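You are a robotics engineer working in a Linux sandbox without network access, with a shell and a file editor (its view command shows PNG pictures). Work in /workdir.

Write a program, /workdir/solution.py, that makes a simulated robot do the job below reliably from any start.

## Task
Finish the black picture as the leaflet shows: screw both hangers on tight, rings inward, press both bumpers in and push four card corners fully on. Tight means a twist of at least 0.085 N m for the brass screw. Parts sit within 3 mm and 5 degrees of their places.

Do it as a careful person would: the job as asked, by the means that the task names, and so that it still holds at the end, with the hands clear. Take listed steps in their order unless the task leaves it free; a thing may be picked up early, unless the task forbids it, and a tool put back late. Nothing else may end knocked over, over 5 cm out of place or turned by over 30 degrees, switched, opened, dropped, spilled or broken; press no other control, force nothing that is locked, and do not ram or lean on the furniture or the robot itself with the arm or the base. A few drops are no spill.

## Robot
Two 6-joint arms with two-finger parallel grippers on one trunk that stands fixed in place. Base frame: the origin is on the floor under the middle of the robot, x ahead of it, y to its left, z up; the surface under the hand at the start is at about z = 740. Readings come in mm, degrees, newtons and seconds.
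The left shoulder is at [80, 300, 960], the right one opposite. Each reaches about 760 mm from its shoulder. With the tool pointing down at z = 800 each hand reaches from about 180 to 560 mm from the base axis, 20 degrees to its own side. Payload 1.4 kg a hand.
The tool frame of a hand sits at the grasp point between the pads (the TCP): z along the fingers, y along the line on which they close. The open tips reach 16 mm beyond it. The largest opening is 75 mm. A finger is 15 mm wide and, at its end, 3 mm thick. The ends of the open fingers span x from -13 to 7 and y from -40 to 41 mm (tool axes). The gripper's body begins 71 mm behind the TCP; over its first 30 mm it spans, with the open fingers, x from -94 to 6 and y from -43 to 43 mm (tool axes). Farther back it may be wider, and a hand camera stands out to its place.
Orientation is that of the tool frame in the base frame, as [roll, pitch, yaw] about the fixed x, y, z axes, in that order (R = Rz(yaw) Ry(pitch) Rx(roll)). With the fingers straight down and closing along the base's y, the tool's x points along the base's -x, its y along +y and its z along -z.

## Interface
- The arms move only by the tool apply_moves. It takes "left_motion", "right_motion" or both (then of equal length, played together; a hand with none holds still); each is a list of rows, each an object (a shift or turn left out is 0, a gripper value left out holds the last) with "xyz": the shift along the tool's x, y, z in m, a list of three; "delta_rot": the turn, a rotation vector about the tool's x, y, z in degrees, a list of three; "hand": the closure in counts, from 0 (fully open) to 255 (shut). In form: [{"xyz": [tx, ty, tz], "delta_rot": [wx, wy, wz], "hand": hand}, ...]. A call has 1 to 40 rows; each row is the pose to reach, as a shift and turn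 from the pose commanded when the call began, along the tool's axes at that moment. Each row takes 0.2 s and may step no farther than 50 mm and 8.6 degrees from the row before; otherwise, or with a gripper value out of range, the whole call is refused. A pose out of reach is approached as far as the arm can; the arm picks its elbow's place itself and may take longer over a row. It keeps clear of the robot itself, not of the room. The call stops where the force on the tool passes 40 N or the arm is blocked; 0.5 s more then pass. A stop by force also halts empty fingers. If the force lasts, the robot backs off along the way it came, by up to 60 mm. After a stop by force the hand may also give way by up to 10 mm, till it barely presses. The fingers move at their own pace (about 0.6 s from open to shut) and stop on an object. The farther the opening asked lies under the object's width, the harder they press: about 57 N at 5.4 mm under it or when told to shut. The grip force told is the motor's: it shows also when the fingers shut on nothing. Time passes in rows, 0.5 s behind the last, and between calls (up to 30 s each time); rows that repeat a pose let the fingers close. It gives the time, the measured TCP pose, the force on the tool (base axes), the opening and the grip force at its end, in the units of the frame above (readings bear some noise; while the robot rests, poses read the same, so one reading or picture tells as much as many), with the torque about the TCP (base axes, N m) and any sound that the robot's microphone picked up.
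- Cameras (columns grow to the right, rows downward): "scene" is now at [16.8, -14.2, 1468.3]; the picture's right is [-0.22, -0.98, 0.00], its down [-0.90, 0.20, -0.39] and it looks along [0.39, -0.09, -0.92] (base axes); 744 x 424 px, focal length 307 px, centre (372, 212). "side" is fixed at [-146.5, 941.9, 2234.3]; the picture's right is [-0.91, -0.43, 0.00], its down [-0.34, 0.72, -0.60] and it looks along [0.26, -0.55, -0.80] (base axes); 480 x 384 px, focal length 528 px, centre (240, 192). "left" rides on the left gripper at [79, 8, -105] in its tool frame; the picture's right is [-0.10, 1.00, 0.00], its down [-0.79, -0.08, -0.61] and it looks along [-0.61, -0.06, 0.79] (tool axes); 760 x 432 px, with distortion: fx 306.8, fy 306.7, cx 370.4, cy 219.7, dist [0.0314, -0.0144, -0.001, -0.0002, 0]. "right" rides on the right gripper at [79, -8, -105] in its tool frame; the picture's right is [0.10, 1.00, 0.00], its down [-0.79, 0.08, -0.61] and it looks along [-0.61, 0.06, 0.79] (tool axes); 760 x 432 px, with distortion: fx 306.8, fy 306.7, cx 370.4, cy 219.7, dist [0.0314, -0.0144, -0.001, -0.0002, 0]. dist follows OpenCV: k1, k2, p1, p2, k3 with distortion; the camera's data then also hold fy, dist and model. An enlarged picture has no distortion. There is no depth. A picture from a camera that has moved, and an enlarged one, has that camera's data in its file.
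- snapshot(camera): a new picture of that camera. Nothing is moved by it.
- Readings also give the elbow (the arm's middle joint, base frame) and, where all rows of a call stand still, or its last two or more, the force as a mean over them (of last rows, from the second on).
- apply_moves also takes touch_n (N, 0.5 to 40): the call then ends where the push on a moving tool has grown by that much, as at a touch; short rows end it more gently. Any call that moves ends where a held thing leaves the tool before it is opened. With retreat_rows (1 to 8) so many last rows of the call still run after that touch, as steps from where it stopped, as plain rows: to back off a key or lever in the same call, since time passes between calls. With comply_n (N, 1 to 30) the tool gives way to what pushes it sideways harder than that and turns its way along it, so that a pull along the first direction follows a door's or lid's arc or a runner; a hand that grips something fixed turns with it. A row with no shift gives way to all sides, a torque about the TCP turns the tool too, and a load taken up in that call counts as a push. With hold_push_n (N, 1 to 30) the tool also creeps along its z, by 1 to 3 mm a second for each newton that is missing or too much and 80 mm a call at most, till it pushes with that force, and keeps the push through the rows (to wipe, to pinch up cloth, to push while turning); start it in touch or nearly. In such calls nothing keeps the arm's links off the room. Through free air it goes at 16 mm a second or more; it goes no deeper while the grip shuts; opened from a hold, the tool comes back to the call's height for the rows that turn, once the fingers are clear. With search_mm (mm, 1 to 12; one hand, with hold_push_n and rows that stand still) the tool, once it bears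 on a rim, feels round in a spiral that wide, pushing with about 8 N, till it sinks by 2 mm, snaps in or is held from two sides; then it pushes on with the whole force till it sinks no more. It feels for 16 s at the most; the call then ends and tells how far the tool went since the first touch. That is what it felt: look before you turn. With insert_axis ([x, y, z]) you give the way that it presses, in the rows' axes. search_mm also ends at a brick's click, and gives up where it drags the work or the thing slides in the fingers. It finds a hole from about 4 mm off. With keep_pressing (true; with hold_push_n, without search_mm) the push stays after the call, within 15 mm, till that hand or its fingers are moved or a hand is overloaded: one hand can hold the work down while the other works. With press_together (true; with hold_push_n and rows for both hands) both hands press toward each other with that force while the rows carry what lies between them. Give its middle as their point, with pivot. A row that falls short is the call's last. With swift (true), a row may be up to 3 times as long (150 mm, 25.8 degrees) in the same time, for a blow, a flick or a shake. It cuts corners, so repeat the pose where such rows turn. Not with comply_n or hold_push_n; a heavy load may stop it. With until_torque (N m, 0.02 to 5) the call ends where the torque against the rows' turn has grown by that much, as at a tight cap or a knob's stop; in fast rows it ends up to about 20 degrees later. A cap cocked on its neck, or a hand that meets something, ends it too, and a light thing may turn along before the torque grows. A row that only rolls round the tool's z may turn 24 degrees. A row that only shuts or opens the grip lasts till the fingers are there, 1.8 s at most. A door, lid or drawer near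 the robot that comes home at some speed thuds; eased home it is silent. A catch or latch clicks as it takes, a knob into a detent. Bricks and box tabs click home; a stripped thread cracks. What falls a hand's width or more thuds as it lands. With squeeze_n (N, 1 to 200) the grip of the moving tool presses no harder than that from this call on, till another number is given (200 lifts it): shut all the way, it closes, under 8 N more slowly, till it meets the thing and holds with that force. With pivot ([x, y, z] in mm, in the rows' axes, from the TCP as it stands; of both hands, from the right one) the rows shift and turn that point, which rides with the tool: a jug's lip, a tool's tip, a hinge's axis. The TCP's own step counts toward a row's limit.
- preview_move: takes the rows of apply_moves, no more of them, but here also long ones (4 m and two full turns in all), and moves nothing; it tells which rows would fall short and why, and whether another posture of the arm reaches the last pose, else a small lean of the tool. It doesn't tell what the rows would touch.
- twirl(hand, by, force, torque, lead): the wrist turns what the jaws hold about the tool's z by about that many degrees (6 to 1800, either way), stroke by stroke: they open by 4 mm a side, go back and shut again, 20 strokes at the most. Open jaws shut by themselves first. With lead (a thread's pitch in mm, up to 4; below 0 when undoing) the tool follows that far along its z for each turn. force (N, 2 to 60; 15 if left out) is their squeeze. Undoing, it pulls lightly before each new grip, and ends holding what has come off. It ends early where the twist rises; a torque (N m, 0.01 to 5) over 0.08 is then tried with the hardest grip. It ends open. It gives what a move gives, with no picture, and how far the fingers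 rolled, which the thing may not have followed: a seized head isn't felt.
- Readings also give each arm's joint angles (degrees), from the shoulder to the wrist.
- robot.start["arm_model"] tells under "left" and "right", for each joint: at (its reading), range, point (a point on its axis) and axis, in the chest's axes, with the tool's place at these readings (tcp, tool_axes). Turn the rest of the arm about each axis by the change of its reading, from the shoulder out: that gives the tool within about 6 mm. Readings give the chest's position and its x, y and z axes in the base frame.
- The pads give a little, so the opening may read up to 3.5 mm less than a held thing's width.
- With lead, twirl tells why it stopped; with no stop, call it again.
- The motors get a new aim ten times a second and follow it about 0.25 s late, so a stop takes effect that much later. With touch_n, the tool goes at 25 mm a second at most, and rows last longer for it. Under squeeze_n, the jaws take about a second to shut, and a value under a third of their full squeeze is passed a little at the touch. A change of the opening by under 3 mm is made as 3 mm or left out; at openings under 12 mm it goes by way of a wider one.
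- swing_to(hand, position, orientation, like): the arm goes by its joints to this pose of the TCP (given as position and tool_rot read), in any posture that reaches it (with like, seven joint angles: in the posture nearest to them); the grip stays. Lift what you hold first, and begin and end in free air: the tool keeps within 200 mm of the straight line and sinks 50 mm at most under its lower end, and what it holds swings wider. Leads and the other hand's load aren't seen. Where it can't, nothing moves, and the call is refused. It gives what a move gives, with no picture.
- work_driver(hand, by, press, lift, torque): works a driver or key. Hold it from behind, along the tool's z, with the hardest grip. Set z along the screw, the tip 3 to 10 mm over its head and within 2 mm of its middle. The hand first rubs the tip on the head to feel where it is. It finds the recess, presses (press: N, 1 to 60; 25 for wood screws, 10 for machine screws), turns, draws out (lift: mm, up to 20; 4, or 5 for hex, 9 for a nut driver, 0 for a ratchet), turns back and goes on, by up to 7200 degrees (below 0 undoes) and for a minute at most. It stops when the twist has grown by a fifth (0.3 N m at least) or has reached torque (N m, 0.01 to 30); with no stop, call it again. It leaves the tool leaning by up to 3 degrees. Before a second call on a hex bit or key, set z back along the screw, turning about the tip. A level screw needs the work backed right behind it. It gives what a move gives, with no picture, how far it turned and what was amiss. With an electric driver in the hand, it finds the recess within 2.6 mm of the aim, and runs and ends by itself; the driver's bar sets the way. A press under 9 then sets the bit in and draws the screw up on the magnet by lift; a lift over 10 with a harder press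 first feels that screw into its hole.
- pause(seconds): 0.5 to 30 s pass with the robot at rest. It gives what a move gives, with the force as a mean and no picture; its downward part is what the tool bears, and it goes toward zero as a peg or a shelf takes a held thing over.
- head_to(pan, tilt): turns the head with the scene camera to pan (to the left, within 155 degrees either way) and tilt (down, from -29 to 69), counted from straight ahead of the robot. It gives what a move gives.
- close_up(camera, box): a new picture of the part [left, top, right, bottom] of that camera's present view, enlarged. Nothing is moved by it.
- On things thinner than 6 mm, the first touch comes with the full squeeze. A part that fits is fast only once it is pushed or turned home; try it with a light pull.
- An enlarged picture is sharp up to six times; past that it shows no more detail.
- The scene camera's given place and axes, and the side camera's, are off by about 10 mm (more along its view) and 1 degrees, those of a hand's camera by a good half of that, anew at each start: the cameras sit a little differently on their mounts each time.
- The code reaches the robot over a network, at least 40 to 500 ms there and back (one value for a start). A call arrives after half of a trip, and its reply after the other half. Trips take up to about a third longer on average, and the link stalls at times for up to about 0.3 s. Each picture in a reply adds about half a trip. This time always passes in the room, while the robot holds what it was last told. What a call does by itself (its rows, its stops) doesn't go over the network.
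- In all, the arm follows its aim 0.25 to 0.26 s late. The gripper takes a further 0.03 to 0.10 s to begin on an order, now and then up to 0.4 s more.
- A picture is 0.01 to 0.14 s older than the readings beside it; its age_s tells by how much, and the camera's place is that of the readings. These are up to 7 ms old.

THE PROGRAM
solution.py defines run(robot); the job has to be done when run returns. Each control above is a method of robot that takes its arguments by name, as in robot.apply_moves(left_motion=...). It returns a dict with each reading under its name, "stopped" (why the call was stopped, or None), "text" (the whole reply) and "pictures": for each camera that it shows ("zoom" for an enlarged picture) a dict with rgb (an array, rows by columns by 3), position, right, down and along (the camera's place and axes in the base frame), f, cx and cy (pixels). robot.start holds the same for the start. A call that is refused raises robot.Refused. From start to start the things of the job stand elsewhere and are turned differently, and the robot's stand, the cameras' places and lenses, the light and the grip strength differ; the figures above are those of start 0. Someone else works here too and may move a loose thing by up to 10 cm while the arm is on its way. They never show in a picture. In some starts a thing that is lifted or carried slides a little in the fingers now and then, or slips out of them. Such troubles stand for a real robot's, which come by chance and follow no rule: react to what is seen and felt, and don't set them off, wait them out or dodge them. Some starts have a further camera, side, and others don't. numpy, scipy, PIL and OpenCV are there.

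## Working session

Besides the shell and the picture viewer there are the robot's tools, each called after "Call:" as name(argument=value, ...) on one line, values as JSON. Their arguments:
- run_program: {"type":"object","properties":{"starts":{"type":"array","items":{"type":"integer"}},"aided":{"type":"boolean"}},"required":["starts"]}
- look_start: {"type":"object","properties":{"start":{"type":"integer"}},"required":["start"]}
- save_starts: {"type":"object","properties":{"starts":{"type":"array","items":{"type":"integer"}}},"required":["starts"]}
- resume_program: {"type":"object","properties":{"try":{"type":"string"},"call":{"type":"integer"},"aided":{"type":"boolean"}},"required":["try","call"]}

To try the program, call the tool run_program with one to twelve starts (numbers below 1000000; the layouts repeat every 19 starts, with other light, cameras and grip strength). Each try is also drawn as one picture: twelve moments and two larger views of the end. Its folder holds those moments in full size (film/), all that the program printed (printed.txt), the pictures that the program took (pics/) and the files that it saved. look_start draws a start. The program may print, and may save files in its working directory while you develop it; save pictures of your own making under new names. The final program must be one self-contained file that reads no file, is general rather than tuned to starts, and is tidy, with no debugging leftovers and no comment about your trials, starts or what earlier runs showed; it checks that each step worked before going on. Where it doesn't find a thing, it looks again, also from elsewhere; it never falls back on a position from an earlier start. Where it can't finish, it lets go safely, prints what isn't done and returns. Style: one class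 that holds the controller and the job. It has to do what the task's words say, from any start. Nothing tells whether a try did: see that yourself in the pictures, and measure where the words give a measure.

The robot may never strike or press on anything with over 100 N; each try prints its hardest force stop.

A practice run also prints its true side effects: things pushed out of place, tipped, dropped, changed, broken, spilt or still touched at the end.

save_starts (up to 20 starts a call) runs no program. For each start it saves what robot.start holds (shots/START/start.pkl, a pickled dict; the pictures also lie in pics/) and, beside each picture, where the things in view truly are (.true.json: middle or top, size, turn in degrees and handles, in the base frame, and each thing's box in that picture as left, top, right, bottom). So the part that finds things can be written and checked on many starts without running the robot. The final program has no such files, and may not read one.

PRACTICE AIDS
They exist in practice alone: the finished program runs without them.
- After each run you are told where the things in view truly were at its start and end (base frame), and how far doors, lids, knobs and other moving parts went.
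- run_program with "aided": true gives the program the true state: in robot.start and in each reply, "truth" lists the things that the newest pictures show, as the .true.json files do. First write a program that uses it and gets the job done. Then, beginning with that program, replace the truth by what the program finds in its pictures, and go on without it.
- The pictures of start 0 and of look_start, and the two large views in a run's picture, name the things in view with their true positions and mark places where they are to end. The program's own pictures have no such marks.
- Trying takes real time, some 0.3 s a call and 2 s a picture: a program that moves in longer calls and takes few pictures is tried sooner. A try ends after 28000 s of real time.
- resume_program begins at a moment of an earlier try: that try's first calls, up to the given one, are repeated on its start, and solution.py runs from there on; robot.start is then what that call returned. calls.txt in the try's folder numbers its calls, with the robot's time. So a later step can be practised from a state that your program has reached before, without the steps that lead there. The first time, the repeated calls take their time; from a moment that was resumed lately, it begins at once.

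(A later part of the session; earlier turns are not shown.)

Call:
run_program(starts=[17,8,14,0], aided=true)

```text
start 17: the program ran to its end; ended at 1309 s after 733 calls; force stops 0; side effects: none; picture: runs/035_start17/film.png
truly, at the start (base frame, mm): corner protector middle [330.0, 392.0, 754.0], turned -179.0 degrees; corner protector middle [331.0, 292.0, 754.0], turned -179.0 degrees; corner protector middle [447.0, 293.0, 754.0], turned -179.0 degrees; corner protector middle [446.0, 393.0, 754.0], turned -179.0 degrees; strap hanger middle [272.0, -317.0, 762.0], turned 84.0 degrees; strap hanger middle [279.0, -255.0, 762.0], turned 144.0 degrees; brass screw middle [330.0, -361.0, 759.0], turned 78.0 degrees; wall bumper middle [321.0, -328.0, 759.0], turned -51.0 degrees; brass screw middle [331.0, -269.0, 759.0], turned -55.0 degrees; wall bumper middle [516.0, -202.0, 759.0], turned -24.0 degrees; black picture frame middle [400.0, 34.0, 813.0], turned -90.0 degrees; electric cross screwdriver middle [482.0, -311.0, 910.0], turned -90.0 degrees; way bar (green end pushed in: it drives in; red: o middle [477.0, -311.0, 859.0], slid to 5.0 (shut -5.0, open 5.0); picture cradle middle [400.0, 34.0, 777.0], turned -90.0 degrees; hanger board middle [397.0, -282.0, 748.0], turned -90.0 degrees; electric cross screwdriver shaft middle [482.0, -312.0, 806.0], turned to -0.0 degrees (shut 0.0, open 360.0)
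truly, at the end (base frame, mm): corner protector middle [330.0, 392.0, 754.0], turned -179.0 degrees; corner protector middle [331.0, 292.0, 754.0], turned -179.0 degrees; corner protector middle [447.0, 293.0, 754.0], turned -179.0 degrees; corner protector middle [446.0, 393.0, 754.0], turned -179.0 degrees; strap hanger middle [435.0, 110.0, 835.0], turned -90.0 degrees; strap hanger middle [436.0, -42.0, 835.0], turned 90.0 degrees; brass screw middle [437.0, -47.0, 829.0], turned -153.0 degrees; wall bumper middle [321.0, -328.0, 759.0], turned -51.0 degrees; brass screw middle [435.0, 119.0, 831.0], turned -67.0 degrees; wall bumper middle [516.0, -202.0, 759.0], turned -24.0 degrees; black picture frame middle [400.0, 34.0, 813.0], turned -90.0 degrees; picture cradle middle [400.0, 34.0, 777.0], turned -90.0 degrees; corner board middle [389.0, 342.0, 745.0], turned -89.0 degrees; electric cross screwdriver middle [482.0, -310.0, 910.0], turned -88.0 degrees; hanger leaflet middle [742.0, 18.0, 873.0], turned -85.0 degrees; way bar (green end pushed in: it drives in; red: o middle [477.0, -311.0, 859.0], slid to 5.0 (shut -5.0, open 5.0)
truly, parts that move: way bar (green end pushed in: it drives in; red: o slides from -5 (shut) to 5 (open) mm: 5 at the start, 5 to 5 on the way, 5 at the end; electric cross screwdriver shaft turns from 0 (shut) to 360 (open) degrees: -0 at the start, -0.1 to -0 on the way, -0 at the end

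start 8: the program ran to its end; ended at 665 s after 493 calls; force stops 0; side effects: none; picture: runs/035_start8/film.png
truly, at the start (base frame, mm): corner protector middle [373.0, 185.0, 754.0], turned -175.0 degrees; corner protector middle [381.0, 86.0, 754.0], turned -175.0 degrees; corner protector middle [497.0, 95.0, 754.0], turned -175.0 degrees; corner protector middle [489.0, 195.0, 754.0], turned -175.0 degrees; strap hanger middle [407.0, -506.0, 762.0], turned -89.0 degrees; strap hanger middle [323.0, -533.0, 762.0], turned 88.0 degrees; brass screw middle [541.0, -400.0, 759.0], turned 52.0 degrees; wall bumper middle [469.0, -516.0, 759.0], turned -103.0 degrees; brass screw middle [302.0, -425.0, 748.0], turned 78.0 degrees; wall bumper middle [569.0, -406.0, 759.0], turned -101.0 degrees; electric cross screwdriver middle [530.0, -510.0, 910.0], turned -90.0 degrees; hanger board middle [445.0, -481.0, 748.0], turned -90.0 degrees; black picture frame middle [450.0, -166.0, 813.0], turned -90.0 degrees; corner board middle [435.0, 140.0, 745.0], turned -85.0 degrees; tool block middle [530.0, -511.0, 786.0], turned -90.0 degrees; picture cradle middle [450.0, -166.0, 777.0], turned -90.0 degrees
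truly, at the end (base frame, mm): corner protector middle [373.0, 185.0, 754.0], turned -175.0 degrees; corner protector middle [381.0, 86.0, 754.0], turned -175.0 degrees; corner protector middle [497.0, 95.0, 754.0], turned -175.0 degrees; corner protector middle [489.0, 195.0, 754.0], turned -175.0 degrees; strap hanger middle [486.0, -91.0, 835.0], turned -89.0 degrees; strap hanger middle [512.0, -232.0, 835.0], turned -84.0 degrees; brass screw middle [485.0, -81.0, 821.0], turned 123.0 degrees; brass screw middle [497.0, -255.0, 832.0], turned -36.0 degrees; wall bumper middle [569.0, -406.0, 759.0], turned -101.0 degrees; electric cross screwdriver middle [528.0, -511.0, 910.0], turned -90.0 degrees; hanger board middle [445.0, -481.0, 748.0], turned -90.0 degrees
truly, parts that move: way bar (green end pushed in: it drives in; red: o slides from -5 (shut) to 5 (open) mm: 5 at the start, 5 to 5 on the way, 5 at the end; electric cross screwdriver shaft turns from 0 (shut) to 360 (open) degrees: -0 at the start, -2254.8 to -0 on the way, -2254.8 at the end

start 14: the program ran to its end; ended at 789 s after 531 calls; force stops 0; side effects: none; picture: runs/035_start14/film.png
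truly, at the start (base frame, mm): corner protector middle [359.0, 337.0, 754.0], turned -177.0 degrees; corner protector middle [364.0, 237.0, 754.0], turned -177.0 degrees; corner protector middle [480.0, 243.0, 754.0], turned -177.0 degrees; corner protector middle [475.0, 343.0, 754.0], turned -177.0 degrees; strap hanger middle [323.0, -346.0, 762.0], turned -15.0 degrees; strap hanger middle [377.0, -356.0, 762.0], turned -176.0 degrees; brass screw middle [465.0, -250.0, 759.0], turned -142.0 degrees; wall bumper middle [480.0, -346.0, 759.0], turned -104.0 degrees; brass screw middle [492.0, -298.0, 759.0], turned 115.0 degrees; wall bumper middle [433.0, -258.0, 759.0], turned -103.0 degrees; black picture frame middle [450.0, -16.0, 813.0], turned -90.0 degrees; picture cradle middle [450.0, -16.0, 777.0], turned -90.0 degrees; electric cross screwdriver middle [539.0, -376.0, 910.0], turned -91.0 degrees; way bar (green end pushed in: it drives in; red: o middle [534.0, -376.0, 859.0], slid to 5.0 (shut -5.0, open 5.0); hanger board middle [455.0, -346.0, 748.0], turned -91.0 degrees; corner board middle [420.0, 290.0, 745.0], turned -87.0 degrees
truly, at the end (base frame, mm): corner protector middle [359.0, 337.0, 754.0], turned -177.0 degrees; corner protector middle [364.0, 237.0, 754.0], turned -177.0 degrees; corner protector middle [480.0, 243.0, 754.0], turned -177.0 degrees; corner protector middle [475.0, 343.0, 754.0], turned -177.0 degrees; strap hanger middle [482.0, -92.0, 835.0], turned 88.0 degrees; strap hanger middle [486.0, 58.0, 835.0], turned -93.0 degrees; brass screw middle [487.0, 68.0, 821.0], turned -128.0 degrees; wall bumper middle [480.0, -346.0, 759.0], turned -104.0 degrees; brass screw middle [482.0, -102.0, 821.0], turned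 -120.0 degrees; wall bumper middle [433.0, -258.0, 759.0], turned -103.0 degrees; electric cross screwdriver middle [534.0, -373.0, 910.0], turned -89.0 degrees; way bar (green end pushed in: it drives in; red: o middle [530.0, -375.0, 859.0], slid to 5.0 (shut -5.0, open 5.0); hanger board middle [455.0, -346.0, 748.0], turned -91.0 degrees; corner board middle [420.0, 290.0, 745.0], turned -87.0 degrees
truly, parts that move: way bar (green end pushed in: it drives in; red: o slides from -5 (shut) to 5 (open) mm: 5 at the start, 5 to 5 on the way, 5 at the end; electric cross screwdriver shaft turns from 0 (shut) to 360 (open) degrees: -0 at the start, -4476.3 to -0 on the way, -4476.3 at the end

start 0: the program ran to its end; ended at 992 s after 589 calls; force stops 0; side effects: none; picture: runs/035_start0/film.png
truly, at the start (base frame, mm): corner protector middle [275.0, 308.0, 754.0], turned 175.0 degrees; corner protector middle [267.0, 208.0, 754.0], turned 175.0 degrees; corner protector middle [382.0, 199.0, 754.0], turned 175.0 degrees; corner protector middle [391.0, 298.0, 754.0], turned 175.0 degrees; strap hanger middle [227.0, -336.0, 762.0], turned 23.0 degrees; strap hanger middle [274.0, -434.0, 762.0], turned 14.0 degrees; brass screw middle [311.0, -306.0, 759.0], turned 37.0 degrees; wall bumper middle [441.0, -325.0, 759.0], turned -62.0 degrees; brass screw middle [408.0, -333.0, 759.0], turned 83.0 degrees; wall bumper middle [249.0, -518.0, 748.0], turned -101.0 degrees; electric cross screwdriver middle [430.0, -410.0, 910.0], turned -90.0 degrees; way bar (green end pushed in: it drives in; red: o middle [425.0, -410.0, 859.0], slid to 5.0 (shut -5.0, open 5.0); black picture frame middle [350.0, -66.0, 813.0], turned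 -90.0 degrees; corner board middle [329.0, 253.0, 745.0], turned -95.0 degrees; electric cross screwdriver shaft middle [430.0, -411.0, 806.0], turned to -0.0 degrees (shut 0.0, open 360.0); picture cradle middle [350.0, -66.0, 777.0], turned -90.0 degrees
truly, at the end (base frame, mm): corner protector middle [451.0, 10.0, 813.0], turned -180.0 degrees; corner protector middle [451.0, -141.0, 813.0], turned 90.0 degrees; corner protector middle [250.0, 10.0, 813.0], turned -90.0 degrees; corner protector middle [250.0, -141.0, 813.0], turned 0.0 degrees; strap hanger middle [227.0, -336.0, 762.0], turned 23.0 degrees; strap hanger middle [274.0, -434.0, 762.0], turned 14.0 degrees; brass screw middle [311.0, -306.0, 759.0], turned 37.0 degrees; wall bumper middle [240.0, -96.0, 826.0], turned -51.0 degrees; brass screw middle [408.0, -333.0, 759.0], turned 83.0 degrees; wall bumper middle [240.0, -36.0, 826.0], turned 8.0 degrees; electric cross screwdriver middle [430.0, -410.0, 910.0], turned -90.0 degrees; way bar (green end pushed in: it drives in; red: o middle [425.0, -410.0, 859.0], slid to 5.0 (shut -5.0, open 5.0); hanger board middle [345.0, -381.0, 748.0], turned -90.0 degrees; electric cross screwdriver shaft middle [430.0, -411.0, 806.0], turned to -0.0 degrees (shut 0.0, open 360.0); corner board middle [329.0, 253.0, 745.0], turned -95.0 degrees; tool block middle [430.0, -411.0, 786.0], turned -90.0 degrees
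truly, parts that move: way bar (green end pushed in: it drives in; red: o slides from -5 (shut) to 5 (open) mm: 5 at the start, 5 to 5 on the way, 5 at the end; electric cross screwdriver shaft turns from 0 (shut) to 360 (open) degrees: -0 at the start, -0 to -0 on the way, -0 at the end
```

```bash
cd /workdir && ls runs | tail -8 && wc -l src/*.py && cat lg && cat mk.sh && grep -n STEP runs/035_start17/out.txt | head -50
```

```text
034_start12
034_start2
034_start4
034_start8
035_start0
035_start14
035_start17
035_start8
   184 src/a_geom.py
   165 src/b_shapes.py
   270 src/c_vision.py
   282 src/d_motion.py
   103 src/e_look.py
   114 src/f_survey.py
    98 src/g_plan.py
   211 src/h_handle.py
   138 src/i_find.py
   162 src/j_driver.py
   263 src/k_job.py
    90 src/l_whole.py
  2080 total
#!/usr/bin/env python3
# lg run from to [all]
import sys,re
L=open(f'/workdir/runs/{sys.argv[1]}/out.txt').read().split('\n');a=int(sys.argv[2]) if len(sys.argv)>2 else 1;b=int(sys.argv[3]) if len(sys.argv)>3 else len(L)
for n,l in list(enumerate(L,1))[a-1:b]:
    w=l.split()
    if not w or w[0] in ('==','TROUBLE') or 'stops so far' in l: continue
    if 'all' not in sys.argv:
        if w[0] in('spot','board') or w[0] in ('File','FINAL') or w[0][0] in '~^': continue
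        if w[0] in ('see','held','review','track','picture','hole','first','driver','pinch') and ']' in l:
            g=[abs(float(x)) for x in l[l.index('[')+1:l.index(']')].split()];r=l[l.index(']')+1:].split()
            if max(g[:3])<(8 if w[0]=='first' else 3.5) and max(g[3:])<6 and (not r or float(r[0])>.48) and 'SLID' not in l: continue
    l=re.sub(r'\[([^\]]*)\]',lambda m:'['+' '.join(f'{float(x):.1f}'.replace('.0','').replace('-0 ','0 ') if abs(float(x))>=.05 else '0' for x in m[1].replace(',',' ').split())+']' if re.fullmatch(r'[-\d\s.,e+]*',m[1]) else m[0],l)
    print((f'{n}:' if w[0] in('STEP','move') else '')+re.sub(r'(\d\.\d\d)\d+',r'\1',' '.join(l.split()))[:190])
#!/bin/bash
cd /workdir; cat src/[a-y]_*.py dev/hook.py "$@" > solution.py; python3 -m py_compile solution.py; date
22:STEP draw_picture cradle # 38 90.4
23:STEP mount_hanger left screw # 38 90.4
92:STEP mount_hanger right screw # 156 239.3
191:STEP mount_hanger right screw # 346 510.1
220:STEP tighten left screw # 413 645.6
268:STEP tighten left screw # 544 876.5
316:STEP tighten right screw # 666 1114.0
322:STEP tighten right screw # 699 1206.7
```

```bash
cd /workdir && cat src/j_driver.py src/l_whole.py
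```

```text
    # ------------------------------------------------------------ the driver

    def driver_hold(self):
        """The arm, hold and tool pose with which the driver gets from its block to both screws."""
        driver, choices = self.driver, []
        heads = np.array([self.picture @ shift(*hole, z) for hole in SCREW_HOLES for z in (0, 15)])
        for arm in self.arms:
            at_work = self.hold_ease(arm, driver, heads, DRIVER.holds, ROUND)[0].min(0)
            for hold, ease in zip(DRIVER.holds, at_work):
                for tool in driver.pose @ DRIVER.alike @ inverse(hold.grip) if ease > 0 else ():
                    way = np.array([tool, tool @ shift(z=-55), shift(z=85) @ tool])
                    at_block = self.ease(arm, way, FULL_OPENING, ('driver',)).min()
                    choices.append((min(ease, at_block) + 0.1 * (ease + at_block), arm, hold, tool))
        self.require(choices and max(choice[0] for choice in choices) > 0, 'no hold gets the driver to the screws')
        return max(choices, key=lambda choice: choice[0])

    def take_driver(self):
        """Draws the driver out of its block. Gives the arm that holds it."""
        driver = self.driver
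        _, arm, hold, tool = self.driver_hold()
        self.approach(arm, tool @ shift(z=np.array([-90.0, -75, -60, -52])), FULL_OPENING)
        doubt, seen = spread(6, 6, 3, 1, 1, 5), driver.pose
        for distance in (45, 0):
            view = self.look(arm)
            fit = align(view, DRIVER, seen, spread(5, 5, 3, 0.7, 0.7, 4), (10, 6, 3, 2))
            print('   driver', gap(fit.pose, seen), round(fit.score, 2), 'v', view.index, hold.pitch)  # DEV
            self.require(fit.score > 0.5, 'the driver is not where it was')
            seen, doubt = merge(seen, doubt, fit, view.pose[:3, 3])
            tool = self.tool_for(DRIVER, seen, hold.grip, tool)
            self.glide(arm, tool @ shift(z=-distance))
        self.settle(arm, tool, (0, 0, 0), 0.8, (1, 1, 1))
        self.set_jaws(arm, 0)
        self.send(arm, np.array([arm.aim] * 2))
        arm.held, arm.hold, arm.grip, arm.source = driver, hold, inverse(self.tool(arm)) @ seen, seen
        self.require(self.holding(arm), 'the fingers missed the driver')
        arm.weight = 3.0
        del self.boxes['driver']
        for height in (10, 40, 85):
            self.push(arm, shift(z=height) @ tool, arm.grip[:3, 3], (0, 0, 0))
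        return arm

    def stow_driver(self, arm):
        """Puts the driver back into the hole in its block."""
        tool, tip = arm.source @ inverse(arm.grip), arm.grip[:3, 3]
        self.approach(arm, shift(z=np.array([85.0, 95, 78])) @ tool)
        ahead, aside = unit(tool[:3, 2] * (1, 1, 0)), tool[:3, 1] * (1, 1, 0)
        for across, along in itertools.product((0, 5, -5, 10, -10), (-1, -7, 4)):
            over = shift(*along * ahead + across * aside) @ tool
            self.glide(arm, shift(z=72) @ over)
            self.settle(arm, shift(z=70) @ over, tip, 1.2)
            self.glide(arm, shift(z=52) @ over, stride=6, touching=True)
            where(self, arm, tool, tip, 'stow')  # DEV
            if carry(self.tool(arm), tip)[2] < arm.source[2, 3] + 57:
                break
        else:
            self.glide(arm, shift(z=80) @ over)
            self.require(False, "the hole in the driver's block is not found")
        self.glide(arm, shift(z=25) @ over, shift(z=-1) @ over, stride=10, touching=True)
        where(self, arm, tool, tip, 'stow')  # DEV
        arm.held, arm.weight = None, 0.0
        self.push(arm, self.tool(arm), tip, (0, 0, 0))
        self.set_jaws(arm, FULL_OPENING)
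        self.glide(arm, self.tool(arm) @ shift(z=-55), stride=16)
        self.set_box('driver', self.driver.pose, *DRIVER.room)

    def tip_error(self, arm, screw, watched=False):
        """By how much the bit's tip truly lies farther from the screw than reckoned, seen from two sides.

        With watched, the other hand's camera is already in place.
        """
        watcher, head, bit = self.other(arm), carry(screw.pose, (0, 0, 16)), self.tool(arm) @ arm.grip
        sights, firmness, pull = [], np.eye(3) / 4.0**2, np.zeros(3)
        for looker, in_place in ((None, True), (watcher, watched), (watcher, False), (watcher, False), (watcher, False)):
            if len(sights) == 2 or not (in_place or self.watch(watcher, bit, head, sights)):
                break
            view = self.look_at(looker, head + (0, 0, 8), 28)
            start = shift(*np.linalg.solve(firmness, pull)) @ bit
            fits = [self.refit(view, model, pose, reach, spread(3, 3, 3, 0.7, 0.7, 1))
                    for model, pose, reach in ((BIT, start, 10), (SCREW_HEAD, screw.pose, 6))]
            sight = unit(head - view.pose[:3, 3])
            level = unit(np.cross(sight, (0, 0, 1)))
            across = np.array([level / 0.2, np.cross(sight, level) / 0.6])
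            error = (fits[0].pose - bit)[:3, 3] - carry(fits[1].pose, (0, 0, 16)) + head
            print('   tip', across @ error * (0.2, 0.6), 'sight', sight, [round(float(f.score), 2) for f in fits], 'v', view.index)  # DEV
            if min(fit.score for fit in fits) > 0.35:
                sights.append(sight)
                firmness, pull = firmness + across.T @ across, pull + across.T @ across @ error
        self.require(sights, 'the screw and the bit are not seen')
        return np.linalg.solve(firmness, pull)

    def watch(self, arm, bit, point, sights):
        """Takes the hand's camera to where it sees the point under the bit, across the earlier lines of sight."""
        self.set_box('bit', bit, (-30, -30, 0), (30, 30, 230))
        joints, cameras = self.viewpoints(arm, point, (230.0, 280.0, 330.0, 400.0), 22, ('bit',))
        lines = np.linspace(point, cameras[:, :3, 3], 12, axis=1)
        centres, radii = self.spheres(self.other(arm), self.other(arm).joints)
        clear = (norm(lines[:, :, None] - centres) - radii).min((1, 2), initial=99) > 12
        ways = point - cameras[:, :3, 3]
        merit = (-norm(ways) / 500 - self.effort(arm, joints) / 400 + 0.3 * self.random.random(len(ways))
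                 - 2 * ((unit(ways) @ np.reshape(sights or [(0, 0, 1)], (-1, 3)).T)**2).max(1))
        arrived = any(self.travel(arm, goal, FULL_OPENING) for goal in joints[clear][np.argsort(-merit[clear])[:3]])
        del self.boxes['bit']
        return arrived

    def set_bit(self, arm, screw):
        """Sets the bit into the screw's recess under a light push."""
        head, tip = self.picture @ shift(*screw.seat[:2, 3], 16 + (inverse(self.picture) @ screw.pose)[2, 3]), arm.grip[:3, 3]
        tool = self.hold_ease(arm, self.driver, [head], [Record(grip=arm.grip, opening=arm.opening, worth=1)], ROUND)[1][0, 0]
        self.approach(arm, shift(z=np.array([16.0, 25, 35])) @ tool)
        self.glide(arm, shift(z=11) @ tool)
        error, trim = self.tip_error(arm, screw), np.zeros(3)
        for _ in range(6):
            aim = shift(*trim - error) @ tool
            self.glide(arm, shift(z=4) @ aim)
            self.settle(arm, shift(z=1.5) @ aim, tip, 0.5, (1, 1, 0.3))
            where(self, arm, aim, tip, f'over {error}'); truth(self, 'shaft')  # DEV
            self.nudge(arm, (0, 0, -4))
            self.push(arm, shift(z=-2.5) @ aim, tip, (0, 0, -1.5), 5)
            error = self.tip_error(arm, screw, True)
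            miss = carry(self.tool(arm), tip) + error - head[:3, 3]
            where(self, arm, aim, tip, f'set {miss}'); truth(self, 'shaft')  # DEV
            if norm(miss[:2]) < 1:
                return
            trim = np.clip(trim - 0.3 * miss * (1, 1, 0), -1.5, 1.5)
            self.glide(arm, shift(z=5 - miss[2]) @ self.tool(arm), stride=5)
        self.require(False, 'the bit does not find the recess')

    def drive(self, arm, screw):
        """Presses the driver into the screw, which starts it, till its clutch clicks."""
        self.set_bit(arm, screw)
        self.park(self.other(arm))
        tool, tip, force, sunk = self.tool(arm), arm.grip[:3, 3], 5, np.zeros(3)
        for _ in range(30):
            ran = self.push(arm, shift(z=sunk[2] - 1) @ tool, tip, (0, 0, -force), hold=6)
            before, sunk = sunk, carry(self.tool(arm), tip) - carry(tool, tip)
            screw.tight = 'click' in self.reply['text']
            if _ < 2 or screw.tight or _ % 6 == 5: where(self, arm, tool, tip, force); truth(self, 'shaft', *['brass'] * screw.tight)  # DEV
            if screw.tight or not (ran and self.holding(arm)) or norm(sunk[:2]) > 6 or sunk[2] < -SCREW_TRAVEL - 6:
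                break
            force = min(force + 2 * (force < 10 or before[2] - sunk[2] < 0.5), 17)
        screw.pose = self.picture @ screw.seat @ shift(z=-SCREW_TRAVEL) if screw.tight else screw.pose
        self.require(self.holding(arm), 'the driver has left the hand')
        self.withdraw(arm, shift(*sunk * (0.5, 0.5, 1)) @ tool)
        truth(self, 'brass', 'hanger')  # DEV
        self.require(screw.tight, 'the driver did not click')

    def withdraw(self, arm, tool):
        """Takes the twist off the bit and lifts it out of the screw, seeing to it that the picture stays down."""
        tip = arm.grip[:3, 3]
        for untwist in (2, 5, 0, 8, -3, 12):
            slack = stepped(tool @ shift(*tip), (0, 0, 0, 0, 0, untwist)) @ shift(*-tip)
            self.push(arm, slack, tip, (0, 0, -0.5), hold=2)
            where(self, arm, tool, tip, f'untwist {untwist}'); truth(self, 'shaft')  # DEV
            for height in (12, 19, 26):
                self.push(arm, shift(z=height) @ slack, tip, (0, 0, 0), 4)
                where(self, arm, tool, tip, f'up {height}'); truth(self, 'shaft')  # DEV
                if not self.track_picture(5):
                    break
            else:
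                return
        self.require(False, 'the bit sticks in the screw')

    # ------------------------------------------------------------ the whole job

    def review(self, part, guess=None):
        """Checks with the scene camera that the part is where it is taken or guessed to be, and places it anew."""
        model, pose = part.model, part.pose if guess is None else guess
        middle, poses = carry(pose, model.middle), [pose]
        view = self.mask_parts(self.mask_room(self.look_at(None, middle, model.radius + 10)), part)
        if model is SCREW and norm((pose - self.picture @ part.seat)[:2, 3]) < 2.5:
            model, poses = SCREW_HEAD, self.picture @ part.seat @ shift(z=-np.linspace(0, SCREW_TRAVEL, 7))
        reach, turns = (0.4 * model.radius, np.arange(-30.0, 31, 6)) if len(poses) == 1 else (0.8, (0.0,))
        fit = max((self.refit(view, model, start, reach, ON_LEVEL, turns) for start in poses),
                  key=lambda fit: fit.score - 0.1 * norm((fit.pose - poses[0])[:2, 3]))
        print('   review', part.name, gap(fit.pose, pose), round(fit.score, 2), round(fit.seen, 2), 'v', view.index)  # DEV
        if fit.seen > 0.45:
            part.pose, part.hint = fit.pose if fit.score > 0.5 else None, middle

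    def recover(self):
        """After a step went wrong: puts down what is held, clears the view and finds things again."""
        hands = np.array([self.tool(arm)[:3, 3] for arm in self.arms])
        for arm in self.arms:
            if arm.held and not self.holding(arm):
                arm.held.pose, arm.held.hint, arm.held, arm.weight = None, self.tool(arm)[:3, 3], None, 0.0
                self.set_jaws(arm, arm.hold.width + 12)
            if arm.held is self.driver:
                self.stow_driver(arm)
            elif arm.held:
                if norm((arm.source - self.tool(arm))[:3, 3]) > 15:
                    self.approach(arm, [self.backed(arm.source, 25), self.backed(arm.source, 40)])
                self.glide(arm, shift(z=1) @ arm.source, stride=6, touching=True)
                self.let_go(arm, None)
        for arm in self.arms:
            if not self.park(arm):
                self.glide(arm, self.backed(self.tool(arm), 30))
                self.park(arm)
        if not (self.track_picture(5) or self.track_picture(120)): raise KeyError('picture lost')  # DEV
        for part in self.parts:
            if part.pose is not None and not part.tight and norm(hands - part.pose[:3, 3]).min() < 110:
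                self.review(part)
            if part.pose is None and norm(part.hint - carry(self.picture @ part.seat, part.model.middle)) < 35:
                self.review(part, self.picture @ part.seat)
        lost = [part for part in self.parts if part.pose is None]
        for group in ([part for part in lost if (part.model is CORNER) == large] for large in (False, True)):
            if group:
                self.scan(group, by_hand=True)

    def attempt(self, step, part, tries=5):
        """Does the step, over again if it goes wrong. Tells whether it worked."""
        for _ in range(tries):
            try:
                if self.upset or part.pose is None:
                    self.recover()
                self.upset = False
                print('STEP', step.__name__, part.name, '#', self.robot.n, self.robot.clock)  # DEV
                step(part)
                return True
            except (RuntimeError, self.robot.Refused) as trouble:
                print(f'{part.name}: {trouble}')
                print('TROUBLE'); checkpoint(self)  # DEV
                self.upset = True
                part.setbacks += 1
        return False

    def list_parts(self):
        """The parts that the leaflet asks for, each with its seat in the picture's axes."""
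        seats = [(HANGER, shift(*hole) @ turn('z', -90 * np.sign(hole[1]))) for hole in SCREW_HOLES]
        seats += [(SCREW, shift(*hole, -1)) for hole in SCREW_HOLES] + [(BUMPER, shift(*hole, -6)) for hole in BUMPER_HOLES]
        seats += [(CORNER, corner_seat(quadrant)) for quadrant in sorted(QUADRANTS, reverse=True)]
        for model, seat in seats:
            row = ('upper ' if seat[0, 3] > 0 else 'lower ') * (model is CORNER)
            self.parts.append(Record(name=f'{row}{"left" if seat[1, 3] > 0 else "right"} {model.name}', model=model, seat=seat,
                                     pose=None, hint=self.boards[model is CORNER][:3, 3], setbacks=0, relays=0, tight=False))
        for hanger, screw in zip(self.parts[:2], self.parts[2:4]):
            screw.hanger = hanger
        return self.parts[:2], self.parts[2:4], self.parts[4:6], self.parts[6:]

    def work(self):
        self.require(self.survey(), 'the picture, the boards and the driver are not all found')
        hangers, screws, bumpers, corners = self.list_parts()
        self.scan(hangers + screws + bumpers)
        self.scan(corners)
        for arm in self.arms[::-1]:
            self.require(self.calibrate(arm), f"the {arm.name} hand's camera does not find the picture")
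        checkpoint(self)  # DEV
        screws, bumpers, corners = stages(self, screws, bumpers, corners)  # DEV
        self.attempt(self.draw_picture, Record(name='cradle', model=CRADLE, pose=self.picture, setbacks=0), 2)
        for step, parts in ((self.mount_hanger, screws), (self.tighten, screws), (self.fit_bumper, bumpers), (self.fit_corner, corners)):
            for part in parts:
                self.attempt(step, part)
            self.upset = self.upset or any(arm.held for arm in self.arms)
        self.recover()
```

```bash
cd /workdir && ./lg 035_start17 92 340
```

```text
92:STEP mount_hanger right screw # 156 239.3
93:move right hanger right 21.6 -15.0 1.16 relay # 156 239.3
100:move right hanger right 21.6 -15.0 1.2 # 174 274.6
over [1.2 -2.8 3.5] # 196
over [-0.7 -0.4 2] # 199
down [-0.3 -0.1 0.3 0 -0.3 -0.1]
slid [0 0.3 0.3 1.1 -0.5 -0.2] # 202
OFFSET right hanger [-0.2 -0.8 0 -0.2 0 -0.3] TRUE [0.2 -0.8 -0.3] yaw 90.0 tilt 0
118:move right screw right 9 -15.0 1.21 # 206 317.4
OFFSET right hanger [0 0.7 0 -0.2 0 -0.5] TRUE [0.2 -0.8 -0.3] yaw 90.0 tilt 0
over [-0.5 -2.4 2.6] # 226
over [-0.2 0.4 1.8] # 237
down [0.9 1.2 -0.4 0.3 -0.4 -0.1]
OFFSET right hanger [0.1 -1.1 0 -0.1 0 0.8] TRUE [0.2 -0.8 -0.3] yaw 90.0 tilt 0
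tried [0.9 2.5 2.2] 3.43 [0.9 2.4 0] TRUE [0.2 2.2 2] yaw -151.0 tilt 0
over [-1 -1.2 2.8] # 243
over [0.8 0.5 0.8] # 249
over [-0.3 0.8 1.7] # 256
over [-0.2 -0.9 1.7] # 258
over [0.5 -0.4 2.7] # 262
down [2.2 2.1 1.3 0.6 -0.7 0]
OFFSET right hanger [-2.1 -2.1 0 -0.1 -0.1 -3.7] TRUE [-1.8 -3.8 -0.3] yaw 86.0 tilt 0
tried [4.1 2.8 4.3] 6.54 [4.4 4.8 0] TRUE [2.2 0.2 4] yaw -151.0 tilt 0
over [-1.4 -1.9 2.1] # 268
over [0.6 -0.5 2.2] # 276
over [0.8 0.5 2.3] # 281
over [-0.1 -0.9 1.8] # 288
over [-0.3 0.8 1.9] # 290
down [1.6 1.7 -0.5 0.2 -0.3 0]
OFFSET right hanger [-2.2 -2.1 -0.1 -0.2 -0.1 -3.3] TRUE [-1.8 -3.8 -0.3] yaw 86.0 tilt 0
tried [-0.5 0.1 2.2] 1.63 [-0.5 -0.1 0] TRUE [-1.8 -2.8 2] yaw -152.0 tilt 0
over [-0.6 -0.9 2.4] # 296
over [0 0.1 1.7] # 303
down [1.3 -0.7 -0.5 0 -0.2 -0.1]
OFFSET right hanger [-2 -3.9 -0.1 -0.2 -0.1 -3.7] TRUE [-1.8 -3.8 -0.3] yaw 86.0 tilt 0
tried [-1.2 -1.9 2.2] 1.00 [-1.3 -1.9 0] TRUE [-2.8 -3.8 2] yaw -151.0 tilt 1
OFFSET right hanger [-2.3 -2.2 -0.1 -0.1 0 -4] TRUE [-1.8 -3.8 -0.3] yaw 86.0 tilt 0
see right screw [-1.6 4.4 0 -1 0 0] 0.37 0.63 v 115
right screw: the screw is not where it was
review right screw [-0.7 0.2 -9.4 0 0 0] 0.32 1.0 v 118
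191:STEP mount_hanger right screw # 346 510.1
192:move right hanger right 21.6 -15.0 1.21 # 346 510.1
over [-1 -1.8 3] # 360
over [-0.1 -0.5 1.1] # 364
down [0.2 0.3 0.9 0.3 -0.1 0.3]
slid [0.5 0.3 0.4 -0.1 0.2 0.5] # 367
slid [-0.9 -0.1 -1.1 0 0.1 0] # 371
slid [-0.1 0.5 0.3 0 0.1 0.1] # 375
OFFSET right hanger [-0.3 -1.2 0 -0.1 0.1 -0.5] TRUE [0.2 -0.8 -0.3] yaw 90.0 tilt 0
right screw: no screw is found that a hand can take to its place
review right screw [0.1 0.4 -7.9 0 0 0] 0.32 1.0 v 152
220:STEP tighten left screw # 413 645.6
tip [0.1 -3.6] sight [0.5 0.2 -0.8] [0.7 0.7] v 173
tip [-3.4 -1.5] sight [0 -0.9 -0.4] [0.7 0.8] v 174
over [3.4 0.9 1.9] err [0.1 -0.1 1.9 -0.1 0 -0.3] F [0.9 2.1 -1.9] w 41.8 # 433
TRUTH driver shaft [35 85 16] None None 0.0 [0 0 1]
tip [-0.1 -0.6] sight [0.5 0.2 -0.8] [0.7 0.6] v 175
tip [-2.5 -1.5] sight [0 -0.9 -0.4] [0.5 0.7] v 176
set [-1 -0.6 -2.6] err [0.1 -0.4 -1.4 0.1 -0.1 -0.2] F [0.2 -0.6 -2.7] w 41.8 # 437
TRUTH driver shaft [35 85 13] None None 0.0 [0 0 1]
over [2.3 0.6 0.7] err [0.4 0.4 1.8 -0.1 0.1 0.1] F [-0.2 -0.1 -2.3] w 41.8 # 443
TRUTH driver shaft [37 87 18] None None 0.0 [0 0 1]
tip [1.6 -5.1] sight [0.5 0.2 -0.8] [0.7 0.6] v 177
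tip [-4 -2.5] sight [0 -0.9 -0.4] [0.5 0.7] v 178
set [-0.4 -1.1 -0.3] err [-2.5 -0.1 -2.4 -0.2 0.3 0.2] F [-2.1 -2.3 -3.1] w 41.8 # 447
TRUTH driver shaft [35 85 14] None None 0.0 [0 0 1]
over [4 -0.4 2.8] err [-0.2 0.3 2.2 0.1 0 -0.2] F [2.6 1.7 -2.4] w 41.8 # 451
TRUTH driver shaft [35 88 16] None None 0.0 [0 0 1]
tip [-0.5 -2.8] sight [0.5 0.2 -0.8] [0.7 0.6] v 179
tip [-2.1 -0.6] sight [0 -0.9 -0.4] [0.5 0.6] v 180
set [1 3.6 -0.3] err [2.4 1.5 1.2 0.7 -0.4 -0.1] F [-3.2 -3 -3.9] w 41.8 # 455
TRUTH driver shaft [37 89 15] None None 0.0 [0 0 1]
over [2.2 1.1 1.3] err [0.3 0.3 1 0.1 0.1 0.2] F [0.8 -0.7 -2.5] w 41.8 # 461
TRUTH driver shaft [37 85 16] None None 0.0 [0 0 1]
tip [2.6 -2.1] sight [0.5 0.2 -0.8] [0.7 0.6] v 181
tip [-4.9 -2] sight [0 -0.9 -0.4] [0.6 0.7] v 182
set [-1 -0.6 -2.7] err [-3.6 2.5 -1.9 0.3 0.1 0.4] F [5.1 4.7 1.5] w 41.8 # 465
TRUTH driver shaft [35 85 13] None None 0.0 [0 0 1]
over [4.7 -1.4 0.5] err [0.2 0.1 1.1 -0.3 0 -0.1] F [-4.6 -5.5 -5.4] w 41.8 # 472
TRUTH driver shaft [35 88 17] None None -0.1 [0 0 1]
tip [0.3 -7.6] sight [0.5 0.2 -0.8] [0.7 0.6] v 183
tip [-2.8 -1.8] sight [0 -0.9 -0.4] [0.5 0.6] v 184
set [-1.2 1.4 1.6] err [0 -0.3 -2.1 -0.3 -0.1 0.1] F [-4.8 -4.3 -2] w 41.8 # 476
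TRUTH driver shaft [34 87 14] None None -0.1 [0 0 1]
over [3 0.7 4.1] err [-1.3 -1.4 1.5 -0.2 0.3 0] F [-2.1 -2.2 -2.4] w 41.8 # 497
TRUTH driver shaft [36 84 14] None None -0.1 [0 0 1]
tip [1.5 -4.4] sight [0.5 0.2 -0.8] [0.7 0.6] v 185
tip [-3.5 -2.1] sight [0 -0.9 -0.4] [0.6 0.7] v 186
set [-0.1 -1.9 0] err [-1.4 0.1 1.8 0.1 0.1 0.1] F [1.1 1.5 1.9] w 41.8 # 501
TRUTH driver shaft [36 84 14] None None -0.1 [0 0 1]
left screw: the bit does not find the recess
stow err [-1.4 0.9 50 0 0.2 0] F [1.4 -1.3 -2.4] w 41.8 # 507
stow err [-0.3 0.1 -0.3 0 -0.1 0.1] F [-0.8 0.7 0.4] w 41.8 # 508
review right screw [0.1 0 -3.1 0 0 -0.1] 0.34 1.0 v 188
268:STEP tighten left screw # 544 876.5
driver [0.2 1 4.2 -0.4 -0.1 0.4] 0.88 v 207 -50.0
tip [0.7 -2.4] sight [0.5 0.2 -0.8] [0.7 0.7] v 209
tip [-3.1 0] sight [0 -0.9 -0.4] [0.6 0.7] v 210
over [3.1 0.2 0] err [-0.6 0.2 1.6 0 0.1 0] F [-0.5 -1.4 -3] w 41.8 # 575
TRUTH driver shaft [35 87 17] None None -0.0 [0 0 1]
tip [0 0.2] sight [0.5 0.2 -0.8] [0.7 0.6] v 211
tip [-2.1 -0.6] sight [0 -0.9 -0.4] [0.6 0.7] v 212
set [-1.4 -0.8 -2.1] err [-0.2 -1.1 -1.9 -0.1 0.1 0] F [-0.3 0.1 -1.8] w 41.8 # 579
TRUTH driver shaft [34 85 13] None None -0.0 [0 0 1]
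over [1.9 0.5 -0.2] err [-0.2 0.3 1 0 0.3 0.2] F [-0.3 0 -2.7] w 41.8 # 583
TRUTH driver shaft [37 87 17] None None -0.0 [0 0 1]
tip [3 -6.3] sight [0.5 0.2 -0.8] [0.7 0.6] v 213
tip [-4.8 -1] sight [0 -0.9 -0.4] [0.6 0.6] v 214
set [1.5 0.7 1.1] err [-2 2.5 -0.7 0.3 0.1 0.2] F [2.5 2.8 1.5] w 41.8 # 587
TRUTH driver shaft [37 86 14] None None -0.0 [0 0 1]
over [5 -1.6 1.6] err [0.2 0 2.9 -0.1 0 -0.3] F [1.5 0.8 -1.9] w 41.8 # 591
TRUTH driver shaft [34 88 16] None None -0.0 [0 0 1]
tip [-0.2 -3.5] sight [0.5 0.2 -0.8] [0.7 0.6] v 215
tip [-1.6 0.7] sight [0 -0.9 -0.4] [0.6 0.6] v 216
set [-0.8 3.3 0.8] err [2.4 0.9 1.7 0.4 -0.4 -0.2] F [3.1 3.1 0.9] w 41.8 # 595
TRUTH driver shaft [35 89 15] None None -0.0 [0 0 1]
over [1.8 0.8 0.7] err [0.5 0.1 1.6 -0.1 0 0.1] F [0 -0.5 -3.2] w 41.8 # 602
TRUTH driver shaft [38 85 16] None None -0.0 [0 0 1]
tip [1.4 -2.7] sight [0.5 0.2 -0.8] [0.7 0.7] v 217
tip [-3.7 -0.3] sight [0 -0.9 -0.4] [0.6 0.7] v 218
set [4.6 1.6 -1.3] err [2.6 3.8 -0.6 0.4 -0.3 0.2] F [1.2 2.3 -0.5] w 41.8 # 606
TRUTH driver shaft [40 87 14] None None -0.0 [0 0 1]
over [3.6 -0.4 0] err [0 0.3 2.6 0.1 -0.1 -0.1] F [1.7 2 -1.9] w 41.8 # 610
TRUTH driver shaft [34 85 17] None None -0.0 [0 0 1]
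tip [0 0.6] sight [0.5 0.2 -0.8] [0.7 0.6] v 219
tip [-1.8 -0.5] sight [0 -0.9 -0.4] [0.6 0.7] v 220
set [-1.1 -0.6 -2.5] err [2.2 -0.1 -2.1 0.2 -0.4 -0.2] F [0.3 -1.1 -2.9] w 41.8 # 614
TRUTH driver shaft [35 85 13] None None -0.0 [0 0 1]
over [1.6 0.4 -0.4] err [-0.2 0.1 2.7 0 0.1 -0.1] F [-5.9 -6.6 -6.5] w 41.8 # 617
TRUTH driver shaft [36 85 19] None None -0.0 [0 0 1]
tip [1 -0.6] sight [0.5 0.2 -0.8] [0.7 0.6] v 221
tip [-3.3 -0.7] sight [0 -0.9 -0.4] [0.6 0.6] v 222
set [-1.2 -0.8 -2.4] err [-1.9 1.1 -2.4 -0.1 0.3 0.4] F [1.6 1.5 -1] w 41.8 # 621
TRUTH driver shaft [35 85 13] None None -0.0 [0 0 1]
left screw: the bit does not find the recess
stow err [-1.3 0.3 51.9 0.1 0.1 -0.1] F [0.5 -0.2 -2.2] w 41.8 # 627
stow err [-1.2 -0.4 2.3 0.1 -0.1 -0.3] F [0 -0.5 0.5] w 41.8 # 628
review right screw [-0.1 0 -3.1 0 0 0.1] 0.36 1.0 v 224
316:STEP tighten right screw # 666 1114.0
right screw: no screw is found that a hand can take to its place
review right screw [0 0 -3.1 0 0 0.1] 0.36 1.0 v 244
322:STEP tighten right screw # 699 1206.7
right screw: no screw is found that a hand can take to its place
review right screw [0.1 0 -3.1 0 0 0.1] 0.35 1.0 v 264
TRUE [-0.8 0.8 -0.3] yaw -90.0 tilt 0
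TRUE [0.2 -0.8 -0.3] yaw 90.0 tilt 0
TRUE [-0.8 -0.2 0] yaw -67.0 tilt 0
TRUE [1.2 4.2 -2] yaw -153.0 tilt 54
TRUE [225.4 -266.1 -66.8] yaw -24.0 tilt 0
TRUE [225.4 -205.9 -66.8] yaw -24.0 tilt 0
```

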